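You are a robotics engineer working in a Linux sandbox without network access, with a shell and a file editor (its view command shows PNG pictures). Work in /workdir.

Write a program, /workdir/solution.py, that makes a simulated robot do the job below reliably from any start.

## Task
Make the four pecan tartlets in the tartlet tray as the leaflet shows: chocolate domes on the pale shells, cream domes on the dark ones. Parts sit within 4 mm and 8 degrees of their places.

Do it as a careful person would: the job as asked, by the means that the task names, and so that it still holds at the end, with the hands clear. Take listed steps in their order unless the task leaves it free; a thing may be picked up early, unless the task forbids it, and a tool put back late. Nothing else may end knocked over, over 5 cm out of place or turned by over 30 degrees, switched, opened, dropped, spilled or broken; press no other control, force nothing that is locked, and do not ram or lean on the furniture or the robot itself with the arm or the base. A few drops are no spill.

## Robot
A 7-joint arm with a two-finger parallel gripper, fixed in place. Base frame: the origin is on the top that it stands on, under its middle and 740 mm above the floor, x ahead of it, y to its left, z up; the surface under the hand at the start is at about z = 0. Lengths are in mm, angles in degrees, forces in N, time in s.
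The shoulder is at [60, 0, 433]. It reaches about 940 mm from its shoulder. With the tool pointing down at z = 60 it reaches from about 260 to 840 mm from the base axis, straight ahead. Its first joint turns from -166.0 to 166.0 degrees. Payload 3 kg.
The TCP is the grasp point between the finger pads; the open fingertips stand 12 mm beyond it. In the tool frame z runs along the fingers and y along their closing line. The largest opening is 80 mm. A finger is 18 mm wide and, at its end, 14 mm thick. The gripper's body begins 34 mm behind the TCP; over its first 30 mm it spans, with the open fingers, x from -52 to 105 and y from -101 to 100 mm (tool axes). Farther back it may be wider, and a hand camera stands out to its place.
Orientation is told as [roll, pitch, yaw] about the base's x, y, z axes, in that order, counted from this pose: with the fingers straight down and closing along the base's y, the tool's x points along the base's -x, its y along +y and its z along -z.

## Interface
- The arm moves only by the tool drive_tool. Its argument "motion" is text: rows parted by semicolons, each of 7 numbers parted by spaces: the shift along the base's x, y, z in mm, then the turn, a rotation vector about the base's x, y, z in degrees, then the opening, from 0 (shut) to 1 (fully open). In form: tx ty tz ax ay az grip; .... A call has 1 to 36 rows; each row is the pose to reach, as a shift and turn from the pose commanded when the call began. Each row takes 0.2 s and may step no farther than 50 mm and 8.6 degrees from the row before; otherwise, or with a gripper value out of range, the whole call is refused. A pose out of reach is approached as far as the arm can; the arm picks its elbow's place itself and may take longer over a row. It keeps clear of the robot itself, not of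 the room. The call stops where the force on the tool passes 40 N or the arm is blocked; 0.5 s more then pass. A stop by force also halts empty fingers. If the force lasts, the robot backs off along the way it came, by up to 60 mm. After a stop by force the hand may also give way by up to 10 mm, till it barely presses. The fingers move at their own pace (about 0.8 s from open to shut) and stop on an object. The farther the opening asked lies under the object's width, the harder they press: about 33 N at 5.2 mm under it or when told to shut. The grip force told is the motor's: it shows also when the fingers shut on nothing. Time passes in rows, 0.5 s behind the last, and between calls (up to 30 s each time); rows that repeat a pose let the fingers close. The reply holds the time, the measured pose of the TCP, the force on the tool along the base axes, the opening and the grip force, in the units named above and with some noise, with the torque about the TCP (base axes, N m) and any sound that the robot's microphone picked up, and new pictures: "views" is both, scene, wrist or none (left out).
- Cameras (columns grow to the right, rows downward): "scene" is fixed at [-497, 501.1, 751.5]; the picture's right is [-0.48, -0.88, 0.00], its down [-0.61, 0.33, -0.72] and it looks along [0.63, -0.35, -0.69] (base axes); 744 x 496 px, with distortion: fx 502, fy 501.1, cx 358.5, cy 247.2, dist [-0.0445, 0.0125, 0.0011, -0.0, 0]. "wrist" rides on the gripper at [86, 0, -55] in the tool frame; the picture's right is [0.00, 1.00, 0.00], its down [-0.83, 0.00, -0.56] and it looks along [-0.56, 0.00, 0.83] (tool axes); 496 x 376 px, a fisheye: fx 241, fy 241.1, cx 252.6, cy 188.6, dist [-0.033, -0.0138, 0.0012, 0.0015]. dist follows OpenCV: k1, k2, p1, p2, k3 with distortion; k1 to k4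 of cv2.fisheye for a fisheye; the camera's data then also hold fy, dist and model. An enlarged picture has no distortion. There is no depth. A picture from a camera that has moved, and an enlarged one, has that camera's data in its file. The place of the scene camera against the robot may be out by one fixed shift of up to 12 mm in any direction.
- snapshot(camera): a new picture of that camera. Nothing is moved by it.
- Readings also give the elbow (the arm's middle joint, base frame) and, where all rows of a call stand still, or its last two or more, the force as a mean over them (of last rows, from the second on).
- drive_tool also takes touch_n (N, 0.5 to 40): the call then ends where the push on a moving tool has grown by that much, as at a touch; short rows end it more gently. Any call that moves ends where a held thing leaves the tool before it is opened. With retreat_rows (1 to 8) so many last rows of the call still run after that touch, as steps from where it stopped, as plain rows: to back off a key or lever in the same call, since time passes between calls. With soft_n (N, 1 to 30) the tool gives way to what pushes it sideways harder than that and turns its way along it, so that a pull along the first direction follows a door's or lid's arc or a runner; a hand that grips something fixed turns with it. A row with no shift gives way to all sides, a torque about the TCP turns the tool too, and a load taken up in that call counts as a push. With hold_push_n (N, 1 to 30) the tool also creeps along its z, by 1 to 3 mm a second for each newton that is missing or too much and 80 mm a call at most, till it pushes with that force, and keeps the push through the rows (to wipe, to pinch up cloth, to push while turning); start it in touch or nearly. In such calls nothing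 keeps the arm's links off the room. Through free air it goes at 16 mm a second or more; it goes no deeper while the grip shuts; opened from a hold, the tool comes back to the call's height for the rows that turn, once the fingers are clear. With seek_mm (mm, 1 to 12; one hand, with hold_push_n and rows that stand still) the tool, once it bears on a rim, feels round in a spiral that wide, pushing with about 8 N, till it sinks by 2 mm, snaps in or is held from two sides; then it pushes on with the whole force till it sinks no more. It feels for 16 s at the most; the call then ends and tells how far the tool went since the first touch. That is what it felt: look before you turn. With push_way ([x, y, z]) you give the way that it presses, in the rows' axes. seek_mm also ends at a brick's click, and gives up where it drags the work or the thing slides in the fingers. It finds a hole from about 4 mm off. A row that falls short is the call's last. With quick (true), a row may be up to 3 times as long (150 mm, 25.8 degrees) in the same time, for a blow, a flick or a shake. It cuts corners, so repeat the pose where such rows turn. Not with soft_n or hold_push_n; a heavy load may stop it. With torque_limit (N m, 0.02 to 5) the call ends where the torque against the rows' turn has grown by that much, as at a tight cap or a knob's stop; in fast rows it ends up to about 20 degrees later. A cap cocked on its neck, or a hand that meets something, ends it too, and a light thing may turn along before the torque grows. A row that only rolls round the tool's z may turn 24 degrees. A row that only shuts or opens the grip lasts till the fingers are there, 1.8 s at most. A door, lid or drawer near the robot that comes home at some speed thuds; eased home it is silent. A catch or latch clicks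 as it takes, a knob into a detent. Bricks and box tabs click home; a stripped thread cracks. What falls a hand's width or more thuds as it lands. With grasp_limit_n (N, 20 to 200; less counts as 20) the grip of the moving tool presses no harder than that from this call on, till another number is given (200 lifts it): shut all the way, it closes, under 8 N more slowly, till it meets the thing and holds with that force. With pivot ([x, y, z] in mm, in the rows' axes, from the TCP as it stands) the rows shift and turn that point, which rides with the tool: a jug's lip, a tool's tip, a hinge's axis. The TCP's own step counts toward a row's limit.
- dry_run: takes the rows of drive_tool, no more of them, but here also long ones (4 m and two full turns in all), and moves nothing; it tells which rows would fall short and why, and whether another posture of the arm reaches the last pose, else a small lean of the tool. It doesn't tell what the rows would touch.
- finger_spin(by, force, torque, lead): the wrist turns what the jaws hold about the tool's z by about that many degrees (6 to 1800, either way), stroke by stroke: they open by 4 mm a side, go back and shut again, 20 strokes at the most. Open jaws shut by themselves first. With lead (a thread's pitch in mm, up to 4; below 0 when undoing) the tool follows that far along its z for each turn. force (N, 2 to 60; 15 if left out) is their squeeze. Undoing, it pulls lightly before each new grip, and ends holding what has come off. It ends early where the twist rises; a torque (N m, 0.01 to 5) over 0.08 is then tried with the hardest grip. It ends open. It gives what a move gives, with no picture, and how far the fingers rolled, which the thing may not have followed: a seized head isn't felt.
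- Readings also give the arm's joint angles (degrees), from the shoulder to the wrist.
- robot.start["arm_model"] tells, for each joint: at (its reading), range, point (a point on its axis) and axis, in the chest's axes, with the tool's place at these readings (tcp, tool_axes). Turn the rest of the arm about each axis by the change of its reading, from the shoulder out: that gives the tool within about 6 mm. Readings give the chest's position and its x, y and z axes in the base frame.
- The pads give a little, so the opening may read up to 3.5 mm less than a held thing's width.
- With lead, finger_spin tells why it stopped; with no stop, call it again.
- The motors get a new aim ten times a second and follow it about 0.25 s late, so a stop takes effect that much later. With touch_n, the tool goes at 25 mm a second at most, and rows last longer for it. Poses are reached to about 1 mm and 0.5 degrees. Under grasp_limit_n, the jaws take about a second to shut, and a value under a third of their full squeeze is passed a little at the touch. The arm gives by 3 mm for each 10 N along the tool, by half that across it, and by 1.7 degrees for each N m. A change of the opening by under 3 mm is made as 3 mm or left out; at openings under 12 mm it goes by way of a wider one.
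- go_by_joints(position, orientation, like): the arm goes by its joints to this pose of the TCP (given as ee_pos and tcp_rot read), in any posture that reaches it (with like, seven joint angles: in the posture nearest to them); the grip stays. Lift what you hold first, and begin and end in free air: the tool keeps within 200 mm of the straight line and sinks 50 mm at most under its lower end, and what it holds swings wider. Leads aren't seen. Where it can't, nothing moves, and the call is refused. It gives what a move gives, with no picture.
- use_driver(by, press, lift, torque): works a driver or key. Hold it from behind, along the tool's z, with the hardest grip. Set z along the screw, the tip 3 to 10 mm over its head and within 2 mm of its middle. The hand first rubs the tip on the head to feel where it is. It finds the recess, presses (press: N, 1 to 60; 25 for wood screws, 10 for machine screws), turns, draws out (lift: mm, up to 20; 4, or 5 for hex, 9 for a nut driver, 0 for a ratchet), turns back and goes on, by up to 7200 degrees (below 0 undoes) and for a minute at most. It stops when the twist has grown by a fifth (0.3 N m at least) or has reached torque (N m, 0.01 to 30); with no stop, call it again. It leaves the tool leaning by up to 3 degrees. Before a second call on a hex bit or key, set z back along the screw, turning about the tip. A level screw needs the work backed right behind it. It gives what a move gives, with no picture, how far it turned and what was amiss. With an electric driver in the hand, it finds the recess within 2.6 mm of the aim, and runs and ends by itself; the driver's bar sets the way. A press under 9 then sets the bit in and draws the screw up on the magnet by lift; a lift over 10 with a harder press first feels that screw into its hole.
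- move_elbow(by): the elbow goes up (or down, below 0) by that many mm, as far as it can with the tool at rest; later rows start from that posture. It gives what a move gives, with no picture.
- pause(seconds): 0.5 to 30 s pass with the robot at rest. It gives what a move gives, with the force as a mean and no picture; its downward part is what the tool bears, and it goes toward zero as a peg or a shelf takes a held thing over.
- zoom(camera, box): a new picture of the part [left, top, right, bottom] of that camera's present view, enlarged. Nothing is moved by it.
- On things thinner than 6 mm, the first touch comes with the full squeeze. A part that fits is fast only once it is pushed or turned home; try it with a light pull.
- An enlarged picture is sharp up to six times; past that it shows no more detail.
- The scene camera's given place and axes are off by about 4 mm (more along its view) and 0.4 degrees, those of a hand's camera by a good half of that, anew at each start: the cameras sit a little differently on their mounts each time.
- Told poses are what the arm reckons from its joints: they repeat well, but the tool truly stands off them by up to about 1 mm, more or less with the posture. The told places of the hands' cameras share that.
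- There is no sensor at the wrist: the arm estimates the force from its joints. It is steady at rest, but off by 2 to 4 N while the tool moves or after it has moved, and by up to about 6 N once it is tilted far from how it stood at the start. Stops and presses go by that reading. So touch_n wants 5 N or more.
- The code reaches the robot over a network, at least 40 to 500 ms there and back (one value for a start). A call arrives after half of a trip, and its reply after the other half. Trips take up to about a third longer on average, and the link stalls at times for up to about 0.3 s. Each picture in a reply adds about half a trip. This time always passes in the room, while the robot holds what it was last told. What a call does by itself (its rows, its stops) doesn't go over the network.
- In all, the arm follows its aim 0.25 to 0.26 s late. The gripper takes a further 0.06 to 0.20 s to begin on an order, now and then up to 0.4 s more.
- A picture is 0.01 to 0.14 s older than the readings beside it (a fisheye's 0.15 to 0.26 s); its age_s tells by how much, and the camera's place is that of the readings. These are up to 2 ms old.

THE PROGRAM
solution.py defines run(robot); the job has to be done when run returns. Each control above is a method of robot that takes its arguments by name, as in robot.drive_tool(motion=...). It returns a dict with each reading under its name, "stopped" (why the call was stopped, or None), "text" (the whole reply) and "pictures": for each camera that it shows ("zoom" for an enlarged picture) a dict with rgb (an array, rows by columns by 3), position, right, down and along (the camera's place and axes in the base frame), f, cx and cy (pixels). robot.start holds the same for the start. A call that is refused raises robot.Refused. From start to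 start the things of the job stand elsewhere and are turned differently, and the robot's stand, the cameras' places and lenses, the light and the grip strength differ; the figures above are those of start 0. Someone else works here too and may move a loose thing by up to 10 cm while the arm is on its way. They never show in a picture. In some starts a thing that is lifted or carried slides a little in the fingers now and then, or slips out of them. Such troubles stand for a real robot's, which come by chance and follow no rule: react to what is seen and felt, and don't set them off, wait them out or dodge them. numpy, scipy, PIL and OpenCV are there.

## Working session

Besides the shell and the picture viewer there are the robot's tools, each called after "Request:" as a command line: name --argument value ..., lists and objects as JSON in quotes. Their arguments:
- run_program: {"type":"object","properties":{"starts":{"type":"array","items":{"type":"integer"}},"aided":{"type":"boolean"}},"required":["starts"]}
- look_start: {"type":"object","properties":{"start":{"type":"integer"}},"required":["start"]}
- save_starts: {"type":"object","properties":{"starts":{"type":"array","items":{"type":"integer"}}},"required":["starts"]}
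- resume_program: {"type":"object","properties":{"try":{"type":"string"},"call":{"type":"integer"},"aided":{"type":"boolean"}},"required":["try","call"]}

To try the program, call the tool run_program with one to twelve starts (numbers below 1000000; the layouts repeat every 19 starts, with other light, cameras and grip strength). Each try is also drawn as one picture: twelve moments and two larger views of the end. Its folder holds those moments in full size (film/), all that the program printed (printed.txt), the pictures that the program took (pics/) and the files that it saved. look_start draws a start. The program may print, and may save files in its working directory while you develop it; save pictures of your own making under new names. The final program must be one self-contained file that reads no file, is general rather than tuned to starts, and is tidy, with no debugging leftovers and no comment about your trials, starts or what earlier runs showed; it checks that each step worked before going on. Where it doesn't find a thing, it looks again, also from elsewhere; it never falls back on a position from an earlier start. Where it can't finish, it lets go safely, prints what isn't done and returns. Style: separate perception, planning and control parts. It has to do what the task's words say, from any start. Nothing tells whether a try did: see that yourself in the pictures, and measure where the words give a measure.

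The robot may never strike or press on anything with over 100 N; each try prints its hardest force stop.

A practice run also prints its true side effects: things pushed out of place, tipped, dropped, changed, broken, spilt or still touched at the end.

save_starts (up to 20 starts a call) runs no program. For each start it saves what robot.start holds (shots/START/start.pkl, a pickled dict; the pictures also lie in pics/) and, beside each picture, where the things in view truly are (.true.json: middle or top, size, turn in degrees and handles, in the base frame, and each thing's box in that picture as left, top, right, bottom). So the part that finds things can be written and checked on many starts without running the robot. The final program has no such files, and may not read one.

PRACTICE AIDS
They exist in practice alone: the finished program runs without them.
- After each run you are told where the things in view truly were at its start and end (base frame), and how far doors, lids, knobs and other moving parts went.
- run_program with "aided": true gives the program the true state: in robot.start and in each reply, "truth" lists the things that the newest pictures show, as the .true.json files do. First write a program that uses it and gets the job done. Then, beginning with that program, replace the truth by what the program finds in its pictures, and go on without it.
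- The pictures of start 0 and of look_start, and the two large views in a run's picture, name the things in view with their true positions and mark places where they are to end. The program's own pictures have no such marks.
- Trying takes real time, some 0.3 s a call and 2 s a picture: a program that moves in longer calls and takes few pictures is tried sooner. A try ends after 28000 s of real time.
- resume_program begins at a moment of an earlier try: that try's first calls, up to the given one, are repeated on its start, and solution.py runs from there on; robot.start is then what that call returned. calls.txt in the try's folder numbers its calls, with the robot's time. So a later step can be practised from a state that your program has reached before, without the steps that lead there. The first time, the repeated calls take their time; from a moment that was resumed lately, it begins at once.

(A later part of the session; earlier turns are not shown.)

```bash
cd /workdir; sed -n 48,205p dev/p3_job.py
```

```text
    def swing(self, pose, joints):
        """Go to a pose by the joints. Tells whether the robot took the order."""
        orientation = Rotation.from_matrix(pose.R @ TOOL_DOWN).as_euler("xyz", degrees=True)
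        for _ in range(3):
            try:
                self._read(self.robot.go_by_joints(position=pose.p.tolist(), orientation=orientation.tolist(),
                                                   like=joints.tolist()))
            except self.robot.Refused:
                return False
            if not self.lost_touch:
                break
        return True

    def settle(self):
        self._read(self.robot.pause(seconds=0.5))

    def set_fingers(self, opening):
        self.opening = min(opening, FULLY_OPEN)
        self._drive(np.zeros((2, 6)))

    def grip_lightly(self, width):
        """Close a hair farther each time, up to the first touch: stalled jaws may squeeze with all their force."""
        for opening in width - np.arange(0.2, 3.6, 0.3):
            self.set_fingers(opening + self.FINGER_STEP)
            self.set_fingers(opening)
            if self.squeeze > self.LIGHT_HOLD:
                return True
        return False

    def grip_firmly(self, width):
        self.set_fingers(width - 4)
        return self.squeeze > 2

    def let_go(self):
        self.set_fingers(self.width + 9)


class Eyes:
    """The hand camera."""

    def __init__(self, robot, arm, world):
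        self.robot, self.arm, self.world = robot, arm, world
        self.lens = View(robot.start["pictures"]["wrist"], Pose(), [])
        self.on_tool = arm.pose.inverse() @ self.lens.told
        self.mount = Pose()

    def _view(self, picture, point):
        view = View(picture, self.mount, [])
        view.blocks = hand_blocks(self.tool(view), self.arm.width) + self.world.blocks()
        if point is not None:
            view.blocks += self.world.low_things(point, wider=2)
        return view

    def tool(self, view):
        """Where the tool stood when the view was taken."""
        return view.told @ self.on_tool.inverse()

    def wide(self, point=None):
        """The whole view; with a point, the parts that are not at it count as things in the way."""
        return self._view(self.robot.snapshot(camera="wrist")["pictures"]["wrist"], point)

    def close_up(self, point, radius):
        """An enlarged view of what lies within a radius of the point."""
        camera = self.arm.pose @ self.on_tool
        pixels = self.lens.project(point + radius * circle(12) @ camera.R.T, camera)
        half = min(max(np.ptp(pixels, axis=0).max() / 2, 30), self.lens.size.min() / 2)
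        middle = np.clip((pixels.min(axis=0) + pixels.max(axis=0)) / 2, half, self.lens.size - half)
        corner, side = np.int32(middle - half), int(2 * half)
        box = [int(value) for value in (*corner, *(corner + side))]
        return self._view(self.robot.zoom(camera="wrist", box=box)["pictures"]["zoom"], point)

    def of_part(self, part):
        return self.close_up(part.middle, part.kind.shape.radius + 17)

    def of_fingers(self):
        view = self.close_up(self.arm.pose.p, 62)
        view.blocks = []
        return view


@dataclass
class Load:
    """A part in the hand."""
    part: Part
    pose: Pose    # in the tool's frame
    width: float


class Mover:
    """Takes the arm about on planned ways."""

    def __init__(self, arm, world, kinematics):
        self.arm, self.world, self.kinematics = arm, world, kinematics
        self.planner = Planner(kinematics)
        self.load = None

    def body(self):
        if self.load:
            return Body(self.kinematics, self.load.width, self.load.pose, self.load.part.kind)
        return Body(self.kinematics, FULLY_OPEN)

    def way(self):
        return self.world.obstacles(CARRY_LEVEL if self.load else EMPTY_LEVEL)

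    def travel(self, goal):
        """Go to a posture along a clear way. Tells whether there is one."""
        stops = self.planner.route(self.arm.joints, goal, self.body(), self.way())
        for joints in stops or []:
            if not self.arm.swing(self.kinematics.pose(joints), joints):
                return False
            if self.arm.stopped:
                raise Trouble(f"the arm was stopped on its way: {self.arm.stopped}")
        if stops:
            self.arm.settle()
        return stops is not None

    def travel_to_one(self, postures):
        """Go to the first of the postures that can be reached, and tell which."""
        for index, joints in enumerate(postures[:8]):
            if self.travel(joints):
                return index
        raise Trouble("found no way for the arm")

    def look_at(self, point, distance, earlier=()):
        eyes = [view.camera.p for view in earlier]
        self.travel_to_one(self.planner.lookouts(self.arm.joints, point, distance, self.body(), self.way(), eyes))

    def tour(self, radius, shift):
        """Stop at places round the robot from which the hand camera overlooks the table."""
        angles = np.clip(np.array(SURVEY_ANGLES) + shift, -110, 110)
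        for angle in angles[::1 if abs(self.arm.joints[0] - angles[0]) < abs(self.arm.joints[0] - angles[-1]) else -1]:
            joints, _ = self.kinematics.postures([Pose(around_arm(radius, angle, SURVEY_HEIGHT), tool_axes(angle, -22))])
            if len(joints) and self.travel(joints[np.argmin(np.abs(joints[:, 4]))]):
                yield

    def rise(self):
        """Straight up, till the hand and its load are over the loose parts."""
        body = self.body()
        bottom = (body.centres(self.arm.joints[None])[0, :, 2] - body.radii).min()
        if bottom < 70:
            self.arm.slide(self.arm.pose.shifted(max(self.way().level + 5 - bottom, 18) * UP), speed=50)

    def withdraw(self):
        """Take the empty hand off what it was at."""
        if self.arm.opening < FULLY_OPEN:
            if self.arm.squeeze > 0.35:
                self.arm.let_go()
            self.rise()
            self.arm.set_fingers(FULLY_OPEN)


# ----------------------------------------------------------------------------------------------
# The job
# ----------------------------------------------------------------------------------------------

class Scout:
    """Keeps what is known of the table up to date."""
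```

```bash
cd /workdir; cat dev/p1_see.py
```

```text
# ----------------------------------------------------------------------------------------------
# Perception
# ----------------------------------------------------------------------------------------------

def hand_blocks(tool, opening):
    """What the hand hides from its own camera."""
    blocks = [Box((-40, -110, -100), (27, 110, -30), tool)]
    for side in (-1, 1):
        inner = side * (opening / 2 - 1.5)
        blocks.append(Box((-11, inner, -8), (11, inner + side * 19, 13.5), tool))
        blocks.append(Box((-13, inner + side * 3, -40), (13, inner + side * 31, -5), tool))
    return blocks


class View:
    """A picture with its camera. The camera's frame has x to the right, y down and z along the view."""

    def __init__(self, picture, mount, blocks):
        self.told = Pose(picture["position"], np.transpose([picture[key] for key in ("right", "down", "along")]))
        self.camera = self.told @ mount
        self.blocks = list(blocks)
        self.play = 0.004  # how far the view may be off, as a share of the distance
        self.focal = np.array([picture["f"], picture.get("fy", picture["f"])], float)
        self.centre = np.array([picture["cx"], picture["cy"]], float)
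        self.fisheye = picture["dist"] if picture.get("model") == "fisheye" else None
        self.size = np.array(picture["rgb"].shape[1::-1])
        red, green, blue = cv2.split(np.log(cv2.GaussianBlur(np.float32(picture["rgb"]), (0, 0), 0.7) + 8))
        self.colours = cv2.merge([(red + green + blue) / 3, red - blue, green - (red + blue) / 2])

    def _bent(self, angle):
        return 1 + sum(k * angle ** (2 * n + 2) for n, k in enumerate(self.fisheye))

    def project(self, points, camera=None):
        local = (camera or self.camera).local(points)
        if self.fisheye is None:
            scale = 1 / np.maximum(local[..., 2], 1.0)
        else:
            off_axis = np.maximum(np.hypot(local[..., 0], local[..., 1]), 1e-6)
            angle = np.minimum(np.arctan2(off_axis, local[..., 2]), 1.5)
            scale = angle * self._bent(angle) / off_axis
        return local[..., :2] * scale[..., None] * self.focal + self.centre

    def on_plane(self, pixel, z):
        """Where the ray through a pixel meets the level z."""
        flat = (np.asarray(pixel, float) - self.centre) / self.focal
        if self.fisheye is not None:
            angle = bent = np.linalg.norm(flat)
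            for _ in range(10):
                angle = bent / self._bent(angle)
            flat = unit(flat) * np.tan(min(angle, 1.5))
        ray = self.camera.R @ np.r_[flat, 1]
        return self.camera.p + ray * (z - self.camera.p[2]) / min(ray[2], -1e-3)

    def sees(self, points):
        pixels = self.project(points)
        seen = np.all((pixels > 3) & (pixels < self.size - 4), axis=-1)
        seen &= angle_between(points - self.camera.p, self.camera.R[:, 2]) < 56
        for block in self.blocks:
            seen &= ~block.hides(self.camera.p, points)
        return seen

    def sample(self, pixels):
        """Colours at a two-dimensional array of pixel places."""
        return cv2.remap(self.colours, np.float32(pixels), None, cv2.INTER_LINEAR, borderMode=cv2.BORDER_REPLICATE)


class Edges:
    """The picture's edges that lie nearest to the outline of a shape at a pose."""

    STEPS = 24

    def __init__(self, view, shape, pose, span):
        points, tangents, out, weights = shape.outline(pose.local(view.camera.p))
        seen = view.sees(pose.apply(points))
        self.view, self.points, self.share = view, points[seen], seen.mean()
        self.count = int(seen.sum())
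        if not self.count:
            return
        pixels = view.project(pose.apply(self.points))
        along = unit(view.project(pose.apply(self.points + 0.1 * unit(tangents[seen]))) - pixels)
        self.normals = along[:, ::-1] * [1, -1]
        outward = view.project(pose.apply(self.points + 0.1 * out[seen])) - pixels
        self.normals *= np.sign(np.sum(self.normals * outward, axis=1))[:, None]
        self.pixels_per_mm = view.focal[0] / np.linalg.norm(pose.apply(self.points) - view.camera.p, axis=1)
        step = np.maximum(1.4 * span * self.pixels_per_mm / self.STEPS, 0.35)
        ticks = np.arange(-self.STEPS, self.STEPS + 1)
        lines = pixels[:, None] + (ticks * step[:, None])[..., None] * self.normals[:, None]
        profile = np.mean([view.sample(lines + side * (along * step[:, None])[:, None]) for side in (-3, 0, 3)], axis=0)
        fall = -ndimage.gaussian_filter1d(profile, 2.0, axis=1, order=1, mode="nearest") * 5.0
        score = np.einsum("ntc,nc->nt", fall, weights[seen])
        score = np.maximum(score, 0) + 0.25 * np.abs(fall[..., 0])
        best = np.clip(np.argmax(score * np.exp(-0.5 * (ticks / (0.7 * self.STEPS)) ** 2), axis=1), 1, 2 * self.STEPS - 1)
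        before, peak, after = (score[np.arange(self.count), best + k] for k in (-1, 0, 1))
        fine = np.clip(0.5 * (before - after) / np.minimum(before - 2 * peak + after, -1e-6), -1, 1)
        self.found = pixels + ((ticks[best] + fine) * step)[:, None] * self.normals
        self.strength = np.clip((peak - 0.03) / 0.12, 0, 1)
        self.blur = np.maximum(0.25, 0.5 / self.pixels_per_mm)

    def offsets(self, pose):
        """How far, in mm, the found edges lie outside the outline at this pose."""
        pixels = self.view.project(pose.apply(self.points))
        return np.sum((self.found - pixels) * self.normals, axis=1) / self.pixels_per_mm

    def equations(self, pose, bloom, span):
        """The offsets and how they change with the pose and the bloom, weighted so that stray edges count little."""
        offsets = self.offsets(pose)
        slopes = [(self.offsets(pose.nudged(step)) - offsets) / 0.01 for step in 0.01 * np.eye(6)]
        width = np.maximum(0.25 * span, 1.5 * self.blur)
        trust = np.sqrt(self.strength) / (1 + ((offsets - bloom) / width) ** 2) / np.hypot(self.blur, 0.1 * span) / 3
        return (offsets - bloom) * trust, np.stack([*slopes, -np.ones(self.count)], axis=1) * trust[:, None]

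    def agreeing(self, pose, bloom):
        return (np.abs(self.offsets(pose) - bloom) < 0.3 + 2 * self.blur) & (self.strength > 0.2)


@dataclass
class Fit:
    pose: Pose
    support: float = 0.0  # share of the visible outline that was found in the pictures
    latest: float = 0.0   # the same for the last view that shows any of it
    share: float = 0.0    # share of the outline that the best view shows


def fit_pose(views, shape, guess, leeway, spans=(6, 6, 4, 4, 2.5, 2.5, 1.5, 1.5, 1.5)):
    """Fit a shape's outline to the views. Leeway tells how far it may be from the guess (shift and turn).

    Each view may show the thing slightly askew (a shift) and bloomed (all edges too far out).
    """
    pose, flaws = guess, np.zeros((len(views), 4))
    slack = np.ravel([view.camera.distance(guess) * np.array([view.play] * 3 + [0.0015]) for view in views])
    firmness = 1 / np.r_[leeway, slack]
    for span in spans:
        edges = {i: Edges(view, shape, pose.shifted(flaws[i, :3]), span) for i, view in enumerate(views)}
        edges = {i: found for i, found in edges.items() if found.count > 5}
        if not edges:
            return Fit(guess)
        for _ in range(2):
            rows, wanted = [np.diag(firmness)], [-np.r_[guess.step_to(pose), flaws.ravel()] * firmness]
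            for i, found in edges.items():
                offsets, slopes = found.equations(pose.shifted(flaws[i, :3]), flaws[i, 3], span)
                rows.append(np.hstack([slopes[:, :6], np.kron(np.eye(len(views))[i], slopes[:, [0, 1, 2, 6]])]))
                wanted.append(-offsets)
            step = np.linalg.lstsq(np.vstack(rows), np.concatenate(wanted), rcond=None)[0]
            pose, flaws = pose.nudged(step[:6]), flaws + step[6:].reshape(-1, 4)
    agreeing = [found.agreeing(pose.shifted(flaws[i, :3]), flaws[i, 3]) for i, found in edges.items()]
    return Fit(pose, np.concatenate(agreeing).mean(), agreeing[-1].mean(), max(found.share for found in edges.values()))


ON_TABLE = np.array([30, 30, 0.05, 0.02, 0.02, 20])


def fit_part(views, shape, guess, shift, tilt):
    """Fit a part that should lie within about that shift and tilt of the guess, but may have moved a little more."""
    leeway = np.array([shift, shift, shift, tilt, tilt, 0.01 if shape.round else 15])
    best = fit_pose(views, shape, guess, leeway)
    if best.support < 0.8:
        steps = [(*offset, 0, 0, 0) for offset in (*7 * circle(5), -6 * UP)] + [(0, 0, 0, *way) for way in 18 * circle(4)]
        steps += [] if shape.round else [(0, 0, 0, 0, 0, yaw) for yaw in (-45, 45, 90)]
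        other = max((fit_pose(views, shape, guess.nudged(np.array(step, float)), leeway) for step in steps),
                    key=lambda fit: fit.support)
        if other.support > best.support + 0.1:
            return other
    return best


def shape_against(kind, backdrop):
    """A kind's shape with the edges that it has on a backdrop of this colour, which it shades."""
    contrast = np.subtract(kind.colour, backdrop) + [0.5, 0, 0]
    return kind.shape.with_edge(unit(contrast * [0.5, 1, 2]))


def find_mount(views, tools):
    """The camera's true place against its told one, from where the open fingers show in the views."""
    shifts = []
    for view, tool in zip(views, tools):
        pads = tool @ PAD_PLANE
        fit = fit_pose([view], PADS, pads, np.array([3, 3, 3, 0.1, 0.1, 0.1]), spans=(6, 5, 4, 3, 2, 1.5, 1.5))
        if fit.support > 0.6:
            shifts.append((pads.p - fit.pose.p) @ view.told.R)
    return Pose(np.median(shifts, axis=0)) if shifts else Pose()


def table_colour(views):
    """The colour of the table and the boards, which fill the brighter half of the views."""
    colours = np.concatenate([view.colours[20:240:4, 60:-60:4].reshape(-1, 3) for view in views])
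    return np.median(colours[colours[:, 0] > np.percentile(colours[:, 0], 60)], axis=0)


def is_teal(colours, table):
    return (colours[..., 1] < table[1] - 0.17) & (colours[..., 2] > table[2] + 0.05)


class Plan:
    """A view redrawn as seen from straight above, for things at one level."""

    def __init__(self, view, z, centre, half, cell):
        ticks = np.arange(-half, half, cell)
        self.points = np.stack(np.meshgrid(centre[0] + ticks, centre[1] + ticks, [z]), axis=-1)[:, :, 0]
        self.colours = view.sample(view.project(self.points))
        coarse = np.uint8(view.sees(self.points[2::4, 2::4]))
        self.seen = cv2.resize(coarse, self.points.shape[:2], interpolation=cv2.INTER_NEAREST) > 0


def find_leaflet(views, table):
    """The leaflet's pose, from its teal pictures; None if it is not in the views."""
    points, _, out, _ = LEAFLET.samples
    probes = np.concatenate([points[::2] - 7 * out[::2], points[::2] + 7 * out[::2]])
    signs = np.repeat([1.0, -1.0], len(probes) // 2)
    middles = [np.mean(panel, axis=0) for panel in LEAFLET_PANELS[:2]]
    slopes = [turn("xz", [LEAFLET_SLOPE, yaw]) for yaw in range(0, 360, 4)]
    guesses = []
    for view in views:
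        mask = cv2.morphologyEx(np.uint8(is_teal(view.colours, table)), cv2.MORPH_CLOSE, np.ones((3, 3)))
        _, _, stats, centres = cv2.connectedComponentsWithStats(mask)
        for index in np.argsort(-stats[1:, cv2.CC_STAT_AREA])[:4] + 1:
            for middle in middles:
                spot = view.on_plane(centres[index], (slopes[0] @ middle)[2])
                guesses += [Pose(spot - R @ middle, R) for R in slopes]
    if not guesses:
        return None
    places = np.array([guess.apply(probes) for guess in guesses])
    scores = sum((is_teal(view.sample(view.project(places)), table) & view.sees(places)) @ signs for view in views)
    fits = [fit_pose(views, LEAFLET, guesses[index], ON_TABLE, spans=(14, 10, 7, 5, 4))
            for index in np.argsort(-scores)[:3]]
    best = max(fits, key=lambda fit: fit.support)
    return best.pose if best.support > 0.35 else None


def find_tray(views, table):
    """The tray's pose, with the label telling which way round it lies; None if it is not in the views."""
    cell = 4
    plans = [Plan(view, TRAY_TOP, ARM_AXIS, 880, cell) for view in views]
    teal = sum(plan.seen & is_teal(plan.colours, table) for plan in plans)
    mask = np.uint8(teal > 0.5 * sum(plan.seen for plan in plans))
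    contours, _ = cv2.findContours(cv2.morphologyEx(mask, cv2.MORPH_OPEN, np.ones((2, 2))),
                                   cv2.RETR_EXTERNAL, cv2.CHAIN_APPROX_SIMPLE)
    if not contours:
        return None
    centre, _, yaw = cv2.minAreaRect(max(contours, key=lambda contour: cv2.contourArea(cv2.convexHull(contour))))
    middle = np.r_[plans[0].points[0, 0, :2] + np.array(centre) * cell, 0]
    fits = [fit_pose(views, TRAY, upright(middle, yaw + quarter), ON_TABLE, spans=(16, 12, 8, 6, 4, 3))
            for quarter in (0, 90, 180, 270)]
    best = max(fits, key=lambda fit: fit.support)
    return upright([*best.pose.p[:2], 0], best.pose.yaw) if best.support > 0.6 and best.share > 0.6 else None


@dataclass
class Spot:
    """A patch in one view that may be a part."""
    place: np.ndarray
    yaw: float
    misfits: np.ndarray  # for each kind
    weight: float


def find_spots(view, table, centre, half):
    """Patches of a part's size that are warmer or darker than what they lie on."""
    cell = 2
    plan = Plan(view, 15.0, centre, half, cell)
    teal = is_teal(plan.colours, table)
    plain = np.where((plan.seen & ~teal)[..., None], plan.colours - table, 0)
    levels = np.array([60, 200, 200])
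    ground = cv2.medianBlur(np.uint8(np.clip(plain[1::3, 1::3] * levels + 128, 0, 255)), 27)
    ground = (cv2.resize(np.float32(ground), plain.shape[:2]) - 128) / levels
    contrast = plain - ground
    mask = np.uint8((contrast[..., 1] > 0.12 + 0.25 * np.maximum(-contrast[..., 0], 0)) | (contrast[..., 0] < -0.62))
    mask = ndimage.binary_fill_holes(cv2.morphologyEx(mask, cv2.MORPH_CLOSE, np.ones((3, 3))))
    depth = cv2.distanceTransform(np.uint8(mask), cv2.DIST_L2, cv2.DIST_MASK_PRECISE) * cell
    smooth = cv2.GaussianBlur(depth, (0, 0), 2)
    peaks = (smooth == ndimage.maximum_filter(smooth, 21)) & (depth > 6) & (depth < 36) & (ground[..., 0] > -0.45)
    spots, span = [], 28
    for row, column in np.argwhere(peaks[span:-span, span:-span]) + span:
        window = np.s_[row - span:row + span + 1, column - span:column + span + 1]
        offsets = (plan.points[window] - plan.points[row, column])[..., :2]
        away = np.linalg.norm(offsets, axis=-1)
        radius = depth[window][away < 5].max()
        ring = (away > radius + 12) & (away < radius + 19)
        if not plan.seen[window][away < radius + 4].all() or mask[window][ring].mean() > 0.45:
            continue
        colour = np.median(contrast[window][away < 0.75 * radius], axis=0)
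        body = offsets[mask[window] & (away < max(radius + 3, 21))]
        long_way = np.linalg.eigh(np.cov(body.T))[1][:, 1]
        misfits = [np.sum(((colour - kind.colour) / [0.25, 0.07 + 0.1 * kind.colour[1], 0.03]) ** 2)
                   + ((radius - kind.shape.half_width) / 2.2) ** 2 for kind in KINDS]
        place = plan.points[row, column] + np.r_[body.mean(axis=0), 0]
        sight = view.camera.p - place
        if min(misfits) < 25:
            spots.append(Spot(place, np.degrees(np.arctan2(long_way[1], long_way[0])), np.array(misfits),
                              (sight[2] / (sight @ sight)) ** 3))
    return spots


def find_parts(views, table, centre, half):
    """The parts in a square of the table on which the views agree."""
    groups = []
    for spot in sorted((s for view in views for s in find_spots(view, table, centre, half)), key=lambda s: -s.weight):
        group = next((g for g in groups if np.linalg.norm(g[0].place - spot.place) < 22), None)
        if group is None:
            groups.append([spot])
        else:
            group.append(spot)
    parts = []
    for group in groups:
        weights = [spot.weight for spot in group]
        place = np.average([spot.place for spot in group], axis=0, weights=weights)
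        misfits = np.average([spot.misfits for spot in group], axis=0, weights=weights)
        kind = KINDS[np.argmin(misfits)]
        witnesses = sum(view.sees(place + 40 * circle(8)).all() for view in views)
        if 2 * len(group) >= witnesses:
            foot = RAIL_TOP if kind is PECAN else BOARD_TOP / 2
            parts.append(Part(kind, upright([*place[:2], foot], group[0].yaw)))
    return parts
```

```bash
cd /workdir; cat dev/p2_plan.py
```

```text
# ----------------------------------------------------------------------------------------------
# Planning
# ----------------------------------------------------------------------------------------------

FULLY_OPEN = 80.0
FINGER_PLAY = 14.0    # how much wider than a part the fingers stand while they go round it
CARRY_LEVEL = 36.0    # just over the loose parts
EMPTY_LEVEL = 42.0
SURVEY_HEIGHT = 400.0
SURVEY_ANGLES = (-100, -58, -16, 26, 68, 110)
SURVEY_TOURS = ((380, 0), (330, 21), (420, -21))  # radius, and shift of the angles
CAMERA = Pose((86, 0, -55), turn("xz", [-34, 90]))


def tool_axes(yaw, lean):
    """The tool pointing down, with its wrist leaning towards the camera's side."""
    return turn("yz", [-lean, yaw]) @ TOOL_DOWN


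class Kinematics:
    """The arm's joints, for many postures at once."""

    def __init__(self, start):
        model = start["arm_model"]
        chest = Pose(start["chest position"], np.transpose(start["chest axes"]))
        self.rest = np.array(model["at"], float)
        self.low, self.high = np.transpose(model["range"])
        self.points = chest.apply(model["point"])
        self.axes = unit(np.array(model["axis"]) @ chest.R.T)
        self.tool = chest @ Pose(model["tcp"], np.transpose(model["tool_axes"]))
        self.crosses = [np.cross(np.eye(3), axis) for axis in self.axes]

    def forward(self, joints):
        """The tool's place and axes, and each joint's point and axis."""
        angles = np.radians(joints - self.rest)[..., None, None]
        R, shift, points, axes = np.tile(np.eye(3), (len(joints), 1, 1)), 0, [], []
        for index, cross in enumerate(self.crosses):
            points.append(R @ self.points[index] + shift)
            axes.append(R @ self.axes[index])
            angle = angles[:, index]
            R = R @ (np.eye(3) + np.sin(angle) * cross + (1 - np.cos(angle)) * (cross @ cross))
            shift = points[-1] - R @ self.points[index]
        return R @ self.tool.p + shift, R @ self.tool.R, np.stack(points, axis=1), np.stack(axes, axis=1)

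    def pose(self, joints):
        place, R, _, _ = self.forward(joints[None])
        return Pose(place[0], R[0])

    def room(self, joints):
        """How far each joint is from its ends."""
        return np.minimum(joints - self.low, self.high - joints)

    def solve(self, places, rotations, joints, free=np.ones(7), rounds=14):
        """The postures nearest to the given ones that reach these poses, and whether they do."""
        for _ in range(rounds):
            place, R, points, axes = self.forward(joints)
            error = np.hstack([(places - place) / 300, np.cross(R, rotations, axis=1).sum(axis=2) / 2])
            slopes = np.concatenate([np.cross(axes, place[:, None] - points) / 300, axes], axis=2) * free[:, None]
            gram = slopes.transpose(0, 2, 1) @ slopes + 1e-3 * np.eye(6)
            step = np.degrees(slopes @ np.linalg.solve(gram, error[..., None]))[..., 0]
            joints = joints + step * 25 / np.maximum(np.abs(step).max(axis=1, keepdims=True), 25)
        middle = (self.low + self.high) / 2
        joints = middle + (joints - middle + 180) % 360 - 180
        return joints, (np.linalg.norm(error, axis=1) < 0.003) & (self.room(joints).min(axis=1) > 2.5)

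    def postures(self, poses):
        """Postures for these tool poses, one for each roll of the forearm, and the index of each one's pose."""
        places, rotations = np.array([pose.p for pose in poses]), np.array([pose.R for pose in poses])
        rolls = [0, 20, 45] + ([75, 105, 130, 150] if reach(places).min() < 330 else [])
        rolls = np.unique(np.outer(rolls, [-1, 1]))
        index, roll = np.repeat(np.arange(len(poses)), len(rolls)), np.tile(rolls, len(poses))
        swing = azimuth(places - 200 * rotations[:, :, 2])[index]
        yaw = np.degrees(np.arctan2(-rotations[:, 1, 0], -rotations[:, 0, 0]))[index]
        seeds = np.stack(np.broadcast_arrays(swing, 25, 0, 135, roll, 20, swing - yaw - roll), axis=1)
        joints, found = self.solve(places[index], rotations[index], seeds, free=np.arange(7) != 4, rounds=20)
        return joints[found], index[found]


def hand_spheres():
    """The hand and its camera as spheres (x, y, z, radius) in the tool's frame."""
    return np.array([(x, y, -46, 12) for x in (-8, 8) for y in np.linspace(-89, 89, 9)]
                    + [(0, y, -78, 30 - abs(y) / 13) for y in np.linspace(-78, 78, 5)]
                    + [(-41, y, z, 11) for y in (-10, 10) for z in (-61, -81)]
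                    + [(x, y, z, 0) for x, z in ((96, -48), (110, -69)) for y in (-21, 0, 21)]
                    + [(93, -8, -66, 15), (93, 8, -66, 15), (55, 0, -88, 14)]
                    + [(0, 0, z, 47) for z in (-145, -190, -240)], float)


class Body:
    """The arm, the hand and what it holds, as spheres."""

    def __init__(self, kinematics, opening, load=None, kind=None):
        self.kinematics, self.load = kinematics, load
        inner = opening / 2
        tips = [(x, side * (inner + y), 12, 0) for side in (-1, 1) for x in (-9, 9) for y in (0, 14)]
        tips += [(0, side * (inner + 10), -4, 11) for side in (-1, 1)]
        if load is not None:
            rings = kind.shape.points.reshape(-1, 60, 3)[[0, 1], ::5].reshape(-1, 3)
            tips += [(*point, 0) for point in load.apply(rings)]
        hand = np.vstack([hand_spheres(), [(0, side * (inner + 19), -24, 14) for side in (-1, 1)]])
        self.in_tool = np.vstack([tips, hand])[:, :3]
        self.radii = np.r_[np.array(tips)[:, 3], hand[:, 3] + 2, 80, 60, 50, 32, 32, 56, 50]
        self.floors = np.where(np.arange(len(self.radii)) < len(tips), 0.5, BOARD_TOP + 3)

    def centres(self, joints):
        place, R, points, axes = self.kinematics.forward(joints)
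        wrist, along, aside = points[:, 4], axes[:, 4], axes[:, 5]
        arm = [points[:, 3]] + [wrist - back * along + out * aside
                                for back, out in ((220, 0), (180, 45), (120, 80), (70, 88), (0, 68), (0, 0))]
        return np.concatenate([place[:, None] + self.in_tool @ R.transpose(0, 2, 1), np.stack(arm, axis=1)], axis=1)


class Obstacles:
    """What the arm has to keep clear of: tall blocks, low things on the table, and the table."""

    def __init__(self, blocks, things, level=0.0):
        self.blocks, self.things, self.level = blocks, things, level

    def intrusion(self, body, joints, extra=0.0):
        """How deep each posture reaches into the margins round the obstacles; extra widens them."""
        centres = body.centres(joints)
        bottoms = centres[..., 2] - body.radii
        depth = np.maximum(np.maximum(body.floors, self.level) + min(extra, 3) - bottoms, 0) ** 2
        for block in self.blocks:
            depth += np.maximum(11 + extra + body.radii - block.distance(centres), 0) ** 2
        low = bottoms < 65 + extra
        spots, radii = centres[low], np.broadcast_to(body.radii, low.shape)[low]
        depth[low] += sum(np.maximum(2 + extra + radii - thing.distance(spots), 0) ** 2 for thing in self.things)
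        return np.sqrt(depth.sum(axis=1))


def hold_pose(kind, grip_turn, lean):
    """The tool's pose in a part's frame: tips as low as they may be, pads bearing well inside their edges."""
    sin, cos = np.sin(np.radians(abs(lean))), np.cos(np.radians(lean))
    inset = (kind.hold_height - kind.tip_height) / (sin + cos)
    x = min(abs(lean) / 20, 1) * (9 - inset)
    z = 12 - (kind.hold_height - kind.tip_height - (9 - x) * sin) / cos
    R = tool_axes(grip_turn, lean)
    return Pose(kind.hold_height * UP - R @ [np.sign(lean) * x, 0, z], R)


def release_height(kind, hold):
    """How far over its seat a part in this hold is let go, so that the fingertips touch nothing."""
    corners = hold.apply([(x, y, 12) for x in (-9, 9) for y in (-kind.shape.radius, kind.shape.radius)])
    return max(0.5, kind.tip_limit - corners[:, 2].min())


@dataclass
class Stance:
    """A way to come at a part or a seat from above."""
    hold: Pose          # of the tool, in the frame of the part or the seat
    lift: float         # of the hover over that
    joints: np.ndarray  # at the hover
    cost: float
    width: float = 0.0


class World:
    """What is known to lie where, and what that leaves to do."""

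    def __init__(self):
        self.leaflet, self.tray, self.loose = None, None, []
        self.layers = dict.fromkeys(WELLS, 0)
        self.vacated = []

    def seat(self, well, layer):
        return self.tray @ Pose((*well, RECIPE[well][layer].seat))

    def stack(self, well):
        return [Part(RECIPE[well][layer], self.seat(well, layer)) for layer in range(self.layers[well])]

    def well_at(self, point):
        return next((well for well in WELLS if np.linalg.norm(self.tray.local(point)[:2] - well) < 34), None)

    def stack_at(self, point):
        well = self.well_at(point)
        return self.stack(well) if well else []

    def on_tray(self, point):
        return np.all(np.abs(self.tray.local(point)[:2]) < TRAY_HALF)

    def open_wells(self):
        """The unfinished wells in working order: layer by layer, and first those next to the robot's plate."""
        wells = [well for well, count in self.layers.items() if count < len(RECIPE[well])]
        return sorted(wells, key=lambda well: (self.layers[well], STAND[0].distance(self.seat(well, 0).p)))

    def choose(self, well):
        """The loose part to put in this well next, if one is known."""
        parts = [part for part in self.loose if part.kind is RECIPE[well][self.layers[well]]]
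        return min(parts, default=None, key=lambda part: (
            self.well_at(part.middle) != well, part.failures, part.pose.distance(self.tray)))

    def spare_places(self):
        """Free, flat places where a part can be set down, those in easy reach first."""
        taken = np.array([part.middle for part in self.loose] + [self.tray.apply((*well, 0)) for well in WELLS])
        places = [place for place in self.vacated if np.linalg.norm(taken - place.p, axis=1).min() > 85]
        return sorted(places, key=lambda place: abs(reach(place.p) - 480))[:3]

    def revise(self, found, views, centre, half):
        """Take over what the views show of a square of the table; the stacks in the tray are watched apart."""
        found = [part for part in found if not self.stack_at(part.middle)]
        for known in list(self.loose):
            twin = next((p for p in found if p.kind is known.kind and p.pose.distance(known.pose) < 28), None)
            in_sight = (np.abs(known.middle - centre)[:2].max() < half - 65 and not self.on_tray(known.middle)
                        and any(view.sees(known.middle + 42 * circle(8)).all() for view in views))
            if twin:
                found.remove(twin)
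                known.pose = known.pose.shifted((twin.middle - known.middle) * [1, 1, 0])
            elif in_sight:
                self.loose.remove(known)
        self.loose += found

    def blocks(self):
        """The tall things. Behind the leaflet and the parts the room is not known, so that is barred as well."""
        if self.leaflet is None:
            return list(STAND)
        walls = []
        for skew in (-12, 12):
            frame = upright(self.leaflet.p, self.leaflet.yaw + skew)
            depth = max([225] + [frame.local(part.middle)[1] + 150 for part in self.loose])
            walls.append(Box((-2000, depth, -500), (2000, depth + 1000, 2000), frame))
        return [*STAND, *leaflet_blocks(self.leaflet), *walls]

    def low_things(self, work_at=None, wider=0.0):
        """The tray and the parts. Of those at the point of work only the stack counts, and a little lower."""
        def near(part):
            return work_at is not None and np.linalg.norm((part.middle - work_at)[:2]) < 25

        stacked = [part for well in WELLS for part in self.stack(well) if part.kind is not FILLING]
        things = [part.column(wider) for part in self.loose + stacked if not near(part)]
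        things += [part.column(lower=2.5) for part in stacked if near(part)]
        if self.tray:
            things.append(Box((-TRAY_HALF[0], -TRAY_HALF[1], 0), (*TRAY_HALF, TRAY_TOP - 1.5), self.tray))
        return things

    def obstacles(self, level=0.0, work_at=None):
        """The obstacles for a way at or over a level, or for work on what lies at a point."""
        rails = [Box((-45, -7, -RAIL_TOP), (45, 7, -2), upright(part.pose.p, part.pose.yaw)) for part in self.loose
                 if part.kind is PECAN and (work_at is None or np.linalg.norm((part.middle - work_at)[:2]) > 25)]
        return Obstacles(self.blocks(), self.low_things(work_at) + rails, level)


class Planner:
    LEANS = (0, 8, 15, 22, 28, -12, -22, -32, -42)

    def __init__(self, kinematics):
        self.kinematics = kinematics

    def strain(self, joints, body, obstacles):
        """How awkward each posture is; infinite where it comes too near to something."""
        cramped = np.sum(np.maximum(1 - self.kinematics.room(joints) / 22, 0) ** 2, axis=1)
        twisted = (joints[:, 2] / 70) ** 2 + np.abs(joints[:, 4]) / 200
        stretched = np.maximum(55 - joints[:, 3], 0) / 25
        tight = obstacles.intrusion(body, joints, extra=9) / 7
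        return np.where(obstacles.intrusion(body, joints) > 0, np.inf, 3 * cramped + twisted + stretched + tight)

    @staticmethod
    def travel(start, goals):
        return np.max(np.abs(goals - start) * [1, 1, 1.3, 1, 1.3, 1, 0.6], axis=-1) / 110

    def stances(self, target, kind, hold, body, obstacles, level):
        """Ways to bring the tool to a hold on the target, turned as the part's symmetry allows."""
        holds = [upright((0, 0, 0), yaw) @ hold for yaw in range(0, 360, 15 if kind.shape.round else 180)]
        poses = [target @ turned for turned in holds]
        joints, index = self.kinematics.postures(poses)
        costs = self.strain(joints, body, obstacles)
        joints, index, costs = (array[np.isfinite(costs)] for array in (joints, index, costs))
        if not len(joints):
            return []
        lifts = np.maximum(level - (body.centres(joints)[..., 2] - body.radii).min(axis=1), 18)
        places = np.array([poses[i].p for i in index]) + np.outer(lifts, UP)
        hovers, found = self.kinematics.solve(places, np.array([poses[i].R for i in index]), joints, rounds=7)
        costs = (costs + self.strain(hovers, body, obstacles)) / 2
        return [Stance(holds[index[k]], lifts[k], hovers[k], costs[k]) for k in np.flatnonzero(found & np.isfinite(costs))]

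    def seatings(self, start, seat, kind, hold, width, obstacles):
        """Ways to set a held part on its seat, best first."""
        body = Body(self.kinematics, width + FINGER_PLAY / 2)
        level = CARRY_LEVEL + 5 + kind.tip_height
        stances = self.stances(seat.shifted(release_height(kind, hold) * UP), kind, hold, body, obstacles, level)
        return sorted(stances, key=lambda stance: stance.cost + self.travel(start, stance.joints))

    def grasps(self, start, part, obstacles, seat, seat_obstacles):
        """Ways to take a part such that it can then be set on its seat, best first."""
        grasps, kind = [], part.kind
        for (grip_turn, width), lean in itertools.product(kind.grips, self.LEANS):
            handicap = abs(lean) / (20 if kind.delicate else 35) + (lean < 0) / 4 + grip_turn / 90
            if len(grasps) > 8 and handicap > min(grasp.cost for grasp in grasps):
                continue
            hold = hold_pose(kind, grip_turn, lean)
            ends = self.seatings(start, seat, kind, hold, width, seat_obstacles)
            if not ends:
                continue
            end_joints, end_costs = np.array([end.joints for end in ends]), np.array([end.cost for end in ends])
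            body = Body(self.kinematics, width + FINGER_PLAY)
            for grasp in self.stances(part.pose, kind, hold, body, obstacles, CARRY_LEVEL + 7 + kind.tip_height):
                slant = abs(np.degrees(np.arcsin((part.pose.R @ grasp.hold.R)[2, 1])))
                grasp.width = width
                grasp.cost += (handicap + slant / 4 + self.travel(start, grasp.joints) / 2
                               + np.min(end_costs + self.travel(grasp.joints, end_joints) / 2))
                grasps.append(grasp)
        return sorted(grasps, key=lambda grasp: grasp.cost)

    def lookouts(self, start, target, distance, body, obstacles, earlier=()):
        """Postures that look down at the target from about that far and not as the earlier eyes did, best first."""
        poses, costs = [], []
        for yaw, lean, aside, scale in itertools.product(range(0, 360, 30), (-25, -10, 5, 22), (0, 20), (1, 1.4)):
            R = tool_axes(yaw, lean)
            sight = R @ CAMERA.R @ turn("x", aside)[:, 2]
            eye = target - scale * distance * sight
            if not any(block.hides(eye, target + 35 * circle(6)).any() for block in obstacles.blocks):
                poses.append(Pose(eye - R @ CAMERA.p, R))
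                costs.append(angle_between(sight, -UP) / 25 + 2 * (scale - 1) + abs(lean) / 60
                             + sum(max(0, 3 - angle_between(sight, target - other) / 10) for other in earlier))
        if not poses:
            return []
        joints, index = self.kinematics.postures(poses)
        costs = np.array(costs)[index] + self.strain(joints, body, obstacles) + self.travel(start, joints)
        return [joints[k] for k in np.argsort(costs) if np.isfinite(costs[k])]

    def faults(self, joints, body, obstacles):
        """What is wrong with postures on the way: too near to something, cramped, or carrying high or aslant."""
        faults = [obstacles.intrusion(body, joints, extra=8),
                  np.linalg.norm(np.maximum(8 - self.kinematics.room(joints), 0), axis=1)]
        if body.load is not None:
            place, R, _, _ = self.kinematics.forward(joints)
            faults += [np.maximum((place + R @ body.load.p)[:, 2] - obstacles.level - 8, 0) / 12,
                       np.maximum(angle_between(R @ body.load.R[:, 2], UP) - 8, 0) / 12]
        return np.stack(faults, axis=1)

    @staticmethod
    def between(stops, body, spacing):
        """Postures along straight joint moves through the stops, close enough to miss nothing."""
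        path = [stops[0]]
        for a, b in zip(stops, stops[1:]):
            hops = np.linalg.norm(np.diff(body.centres(np.linspace(a, b, 5)), axis=0), axis=2).max(axis=1)
            path += list(np.linspace(a, b, int(hops.sum() / spacing) + 3)[1:])

    def relax(self, path, body, obstacles):
        """Pull a path tight, like a band that the faults push aside."""
        path, count = path.copy(), len(path) - 2
        tension = 0.15 * np.kron(2 * np.eye(count) - np.eye(count, k=1) - np.eye(count, k=-1), np.eye(7))
        probes = np.vstack([np.zeros(7), 0.05 * np.eye(7)])
        for damping in np.geomspace(0.01, 1.0, 22):
            faults = self.faults((path[1:-1, None] + probes).reshape(-1, 7), body, obstacles).reshape(count, 8, -1)
            slopes = (faults[:, 1:] - faults[:, :1]) / 0.05
            pull = 0.15 * np.diff(path, 2, axis=0) - np.einsum("njf,nf->nj", slopes, faults[:, 0])
            stiffness = tension + block_diag(*(slopes @ slopes.transpose(0, 2, 1))) + damping * np.eye(7 * count)
            step = np.linalg.solve(stiffness, pull.ravel()).reshape(count, 7)
            path[1:-1] += step * 8 / max(np.abs(step).max(), 8)
        return path

    def thin_out(self, path, body, obstacles):
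        """The fewest stops of a path between which straight joint moves do about as well; None if it is blocked."""
        allowed = obstacles.intrusion(body, path[[0, -1]], extra=2)
        carried = self.faults(path, body, obstacles)[:, 2:].sum(axis=1)
        stops, here = [], 0
        while here < len(path) - 1:
            for there in range(len(path) - 1, here, -1):
                if np.abs(path[there] - path[here])[:6].max() > 65 and there > here + 1:
                    continue
                move = self.between(path[[here, there]], body, 10)
                near_end = np.abs(move[:, None] - path[[0, -1]]).max(axis=2) < 12
                if (np.all(obstacles.intrusion(body, move, extra=2) <= 0.5 + np.max(near_end * allowed, axis=1))
                        and self.kinematics.room(path[there]).min() > 2
                        and self.faults(move, body, obstacles)[:, 2:].sum(axis=1).max() < carried[here:there + 1].max() + 1):
                    break
            else:
                return None
            stops.append(path[there])
            here = there
        return stops

    def route(self, start, goal, body, obstacles):
        """Stops on a clear way from one posture to another; None if none is found."""
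        drawn_in = [[np.r_[end[0], pitch, 0, 145, end[4], 35 - pitch, end[6]] for end in (start, goal)] for pitch in (10, -15)]
        for detour in [[]] + drawn_in:
            path = self.between([start, *detour, goal], body, 40)
            if body.load is not None or detour or obstacles.intrusion(body, path, extra=5).max() > 0:
                path = self.relax(path, body, obstacles)
            stops = self.thin_out(path, body, obstacles)
            if stops:
                return stops
        return None
```

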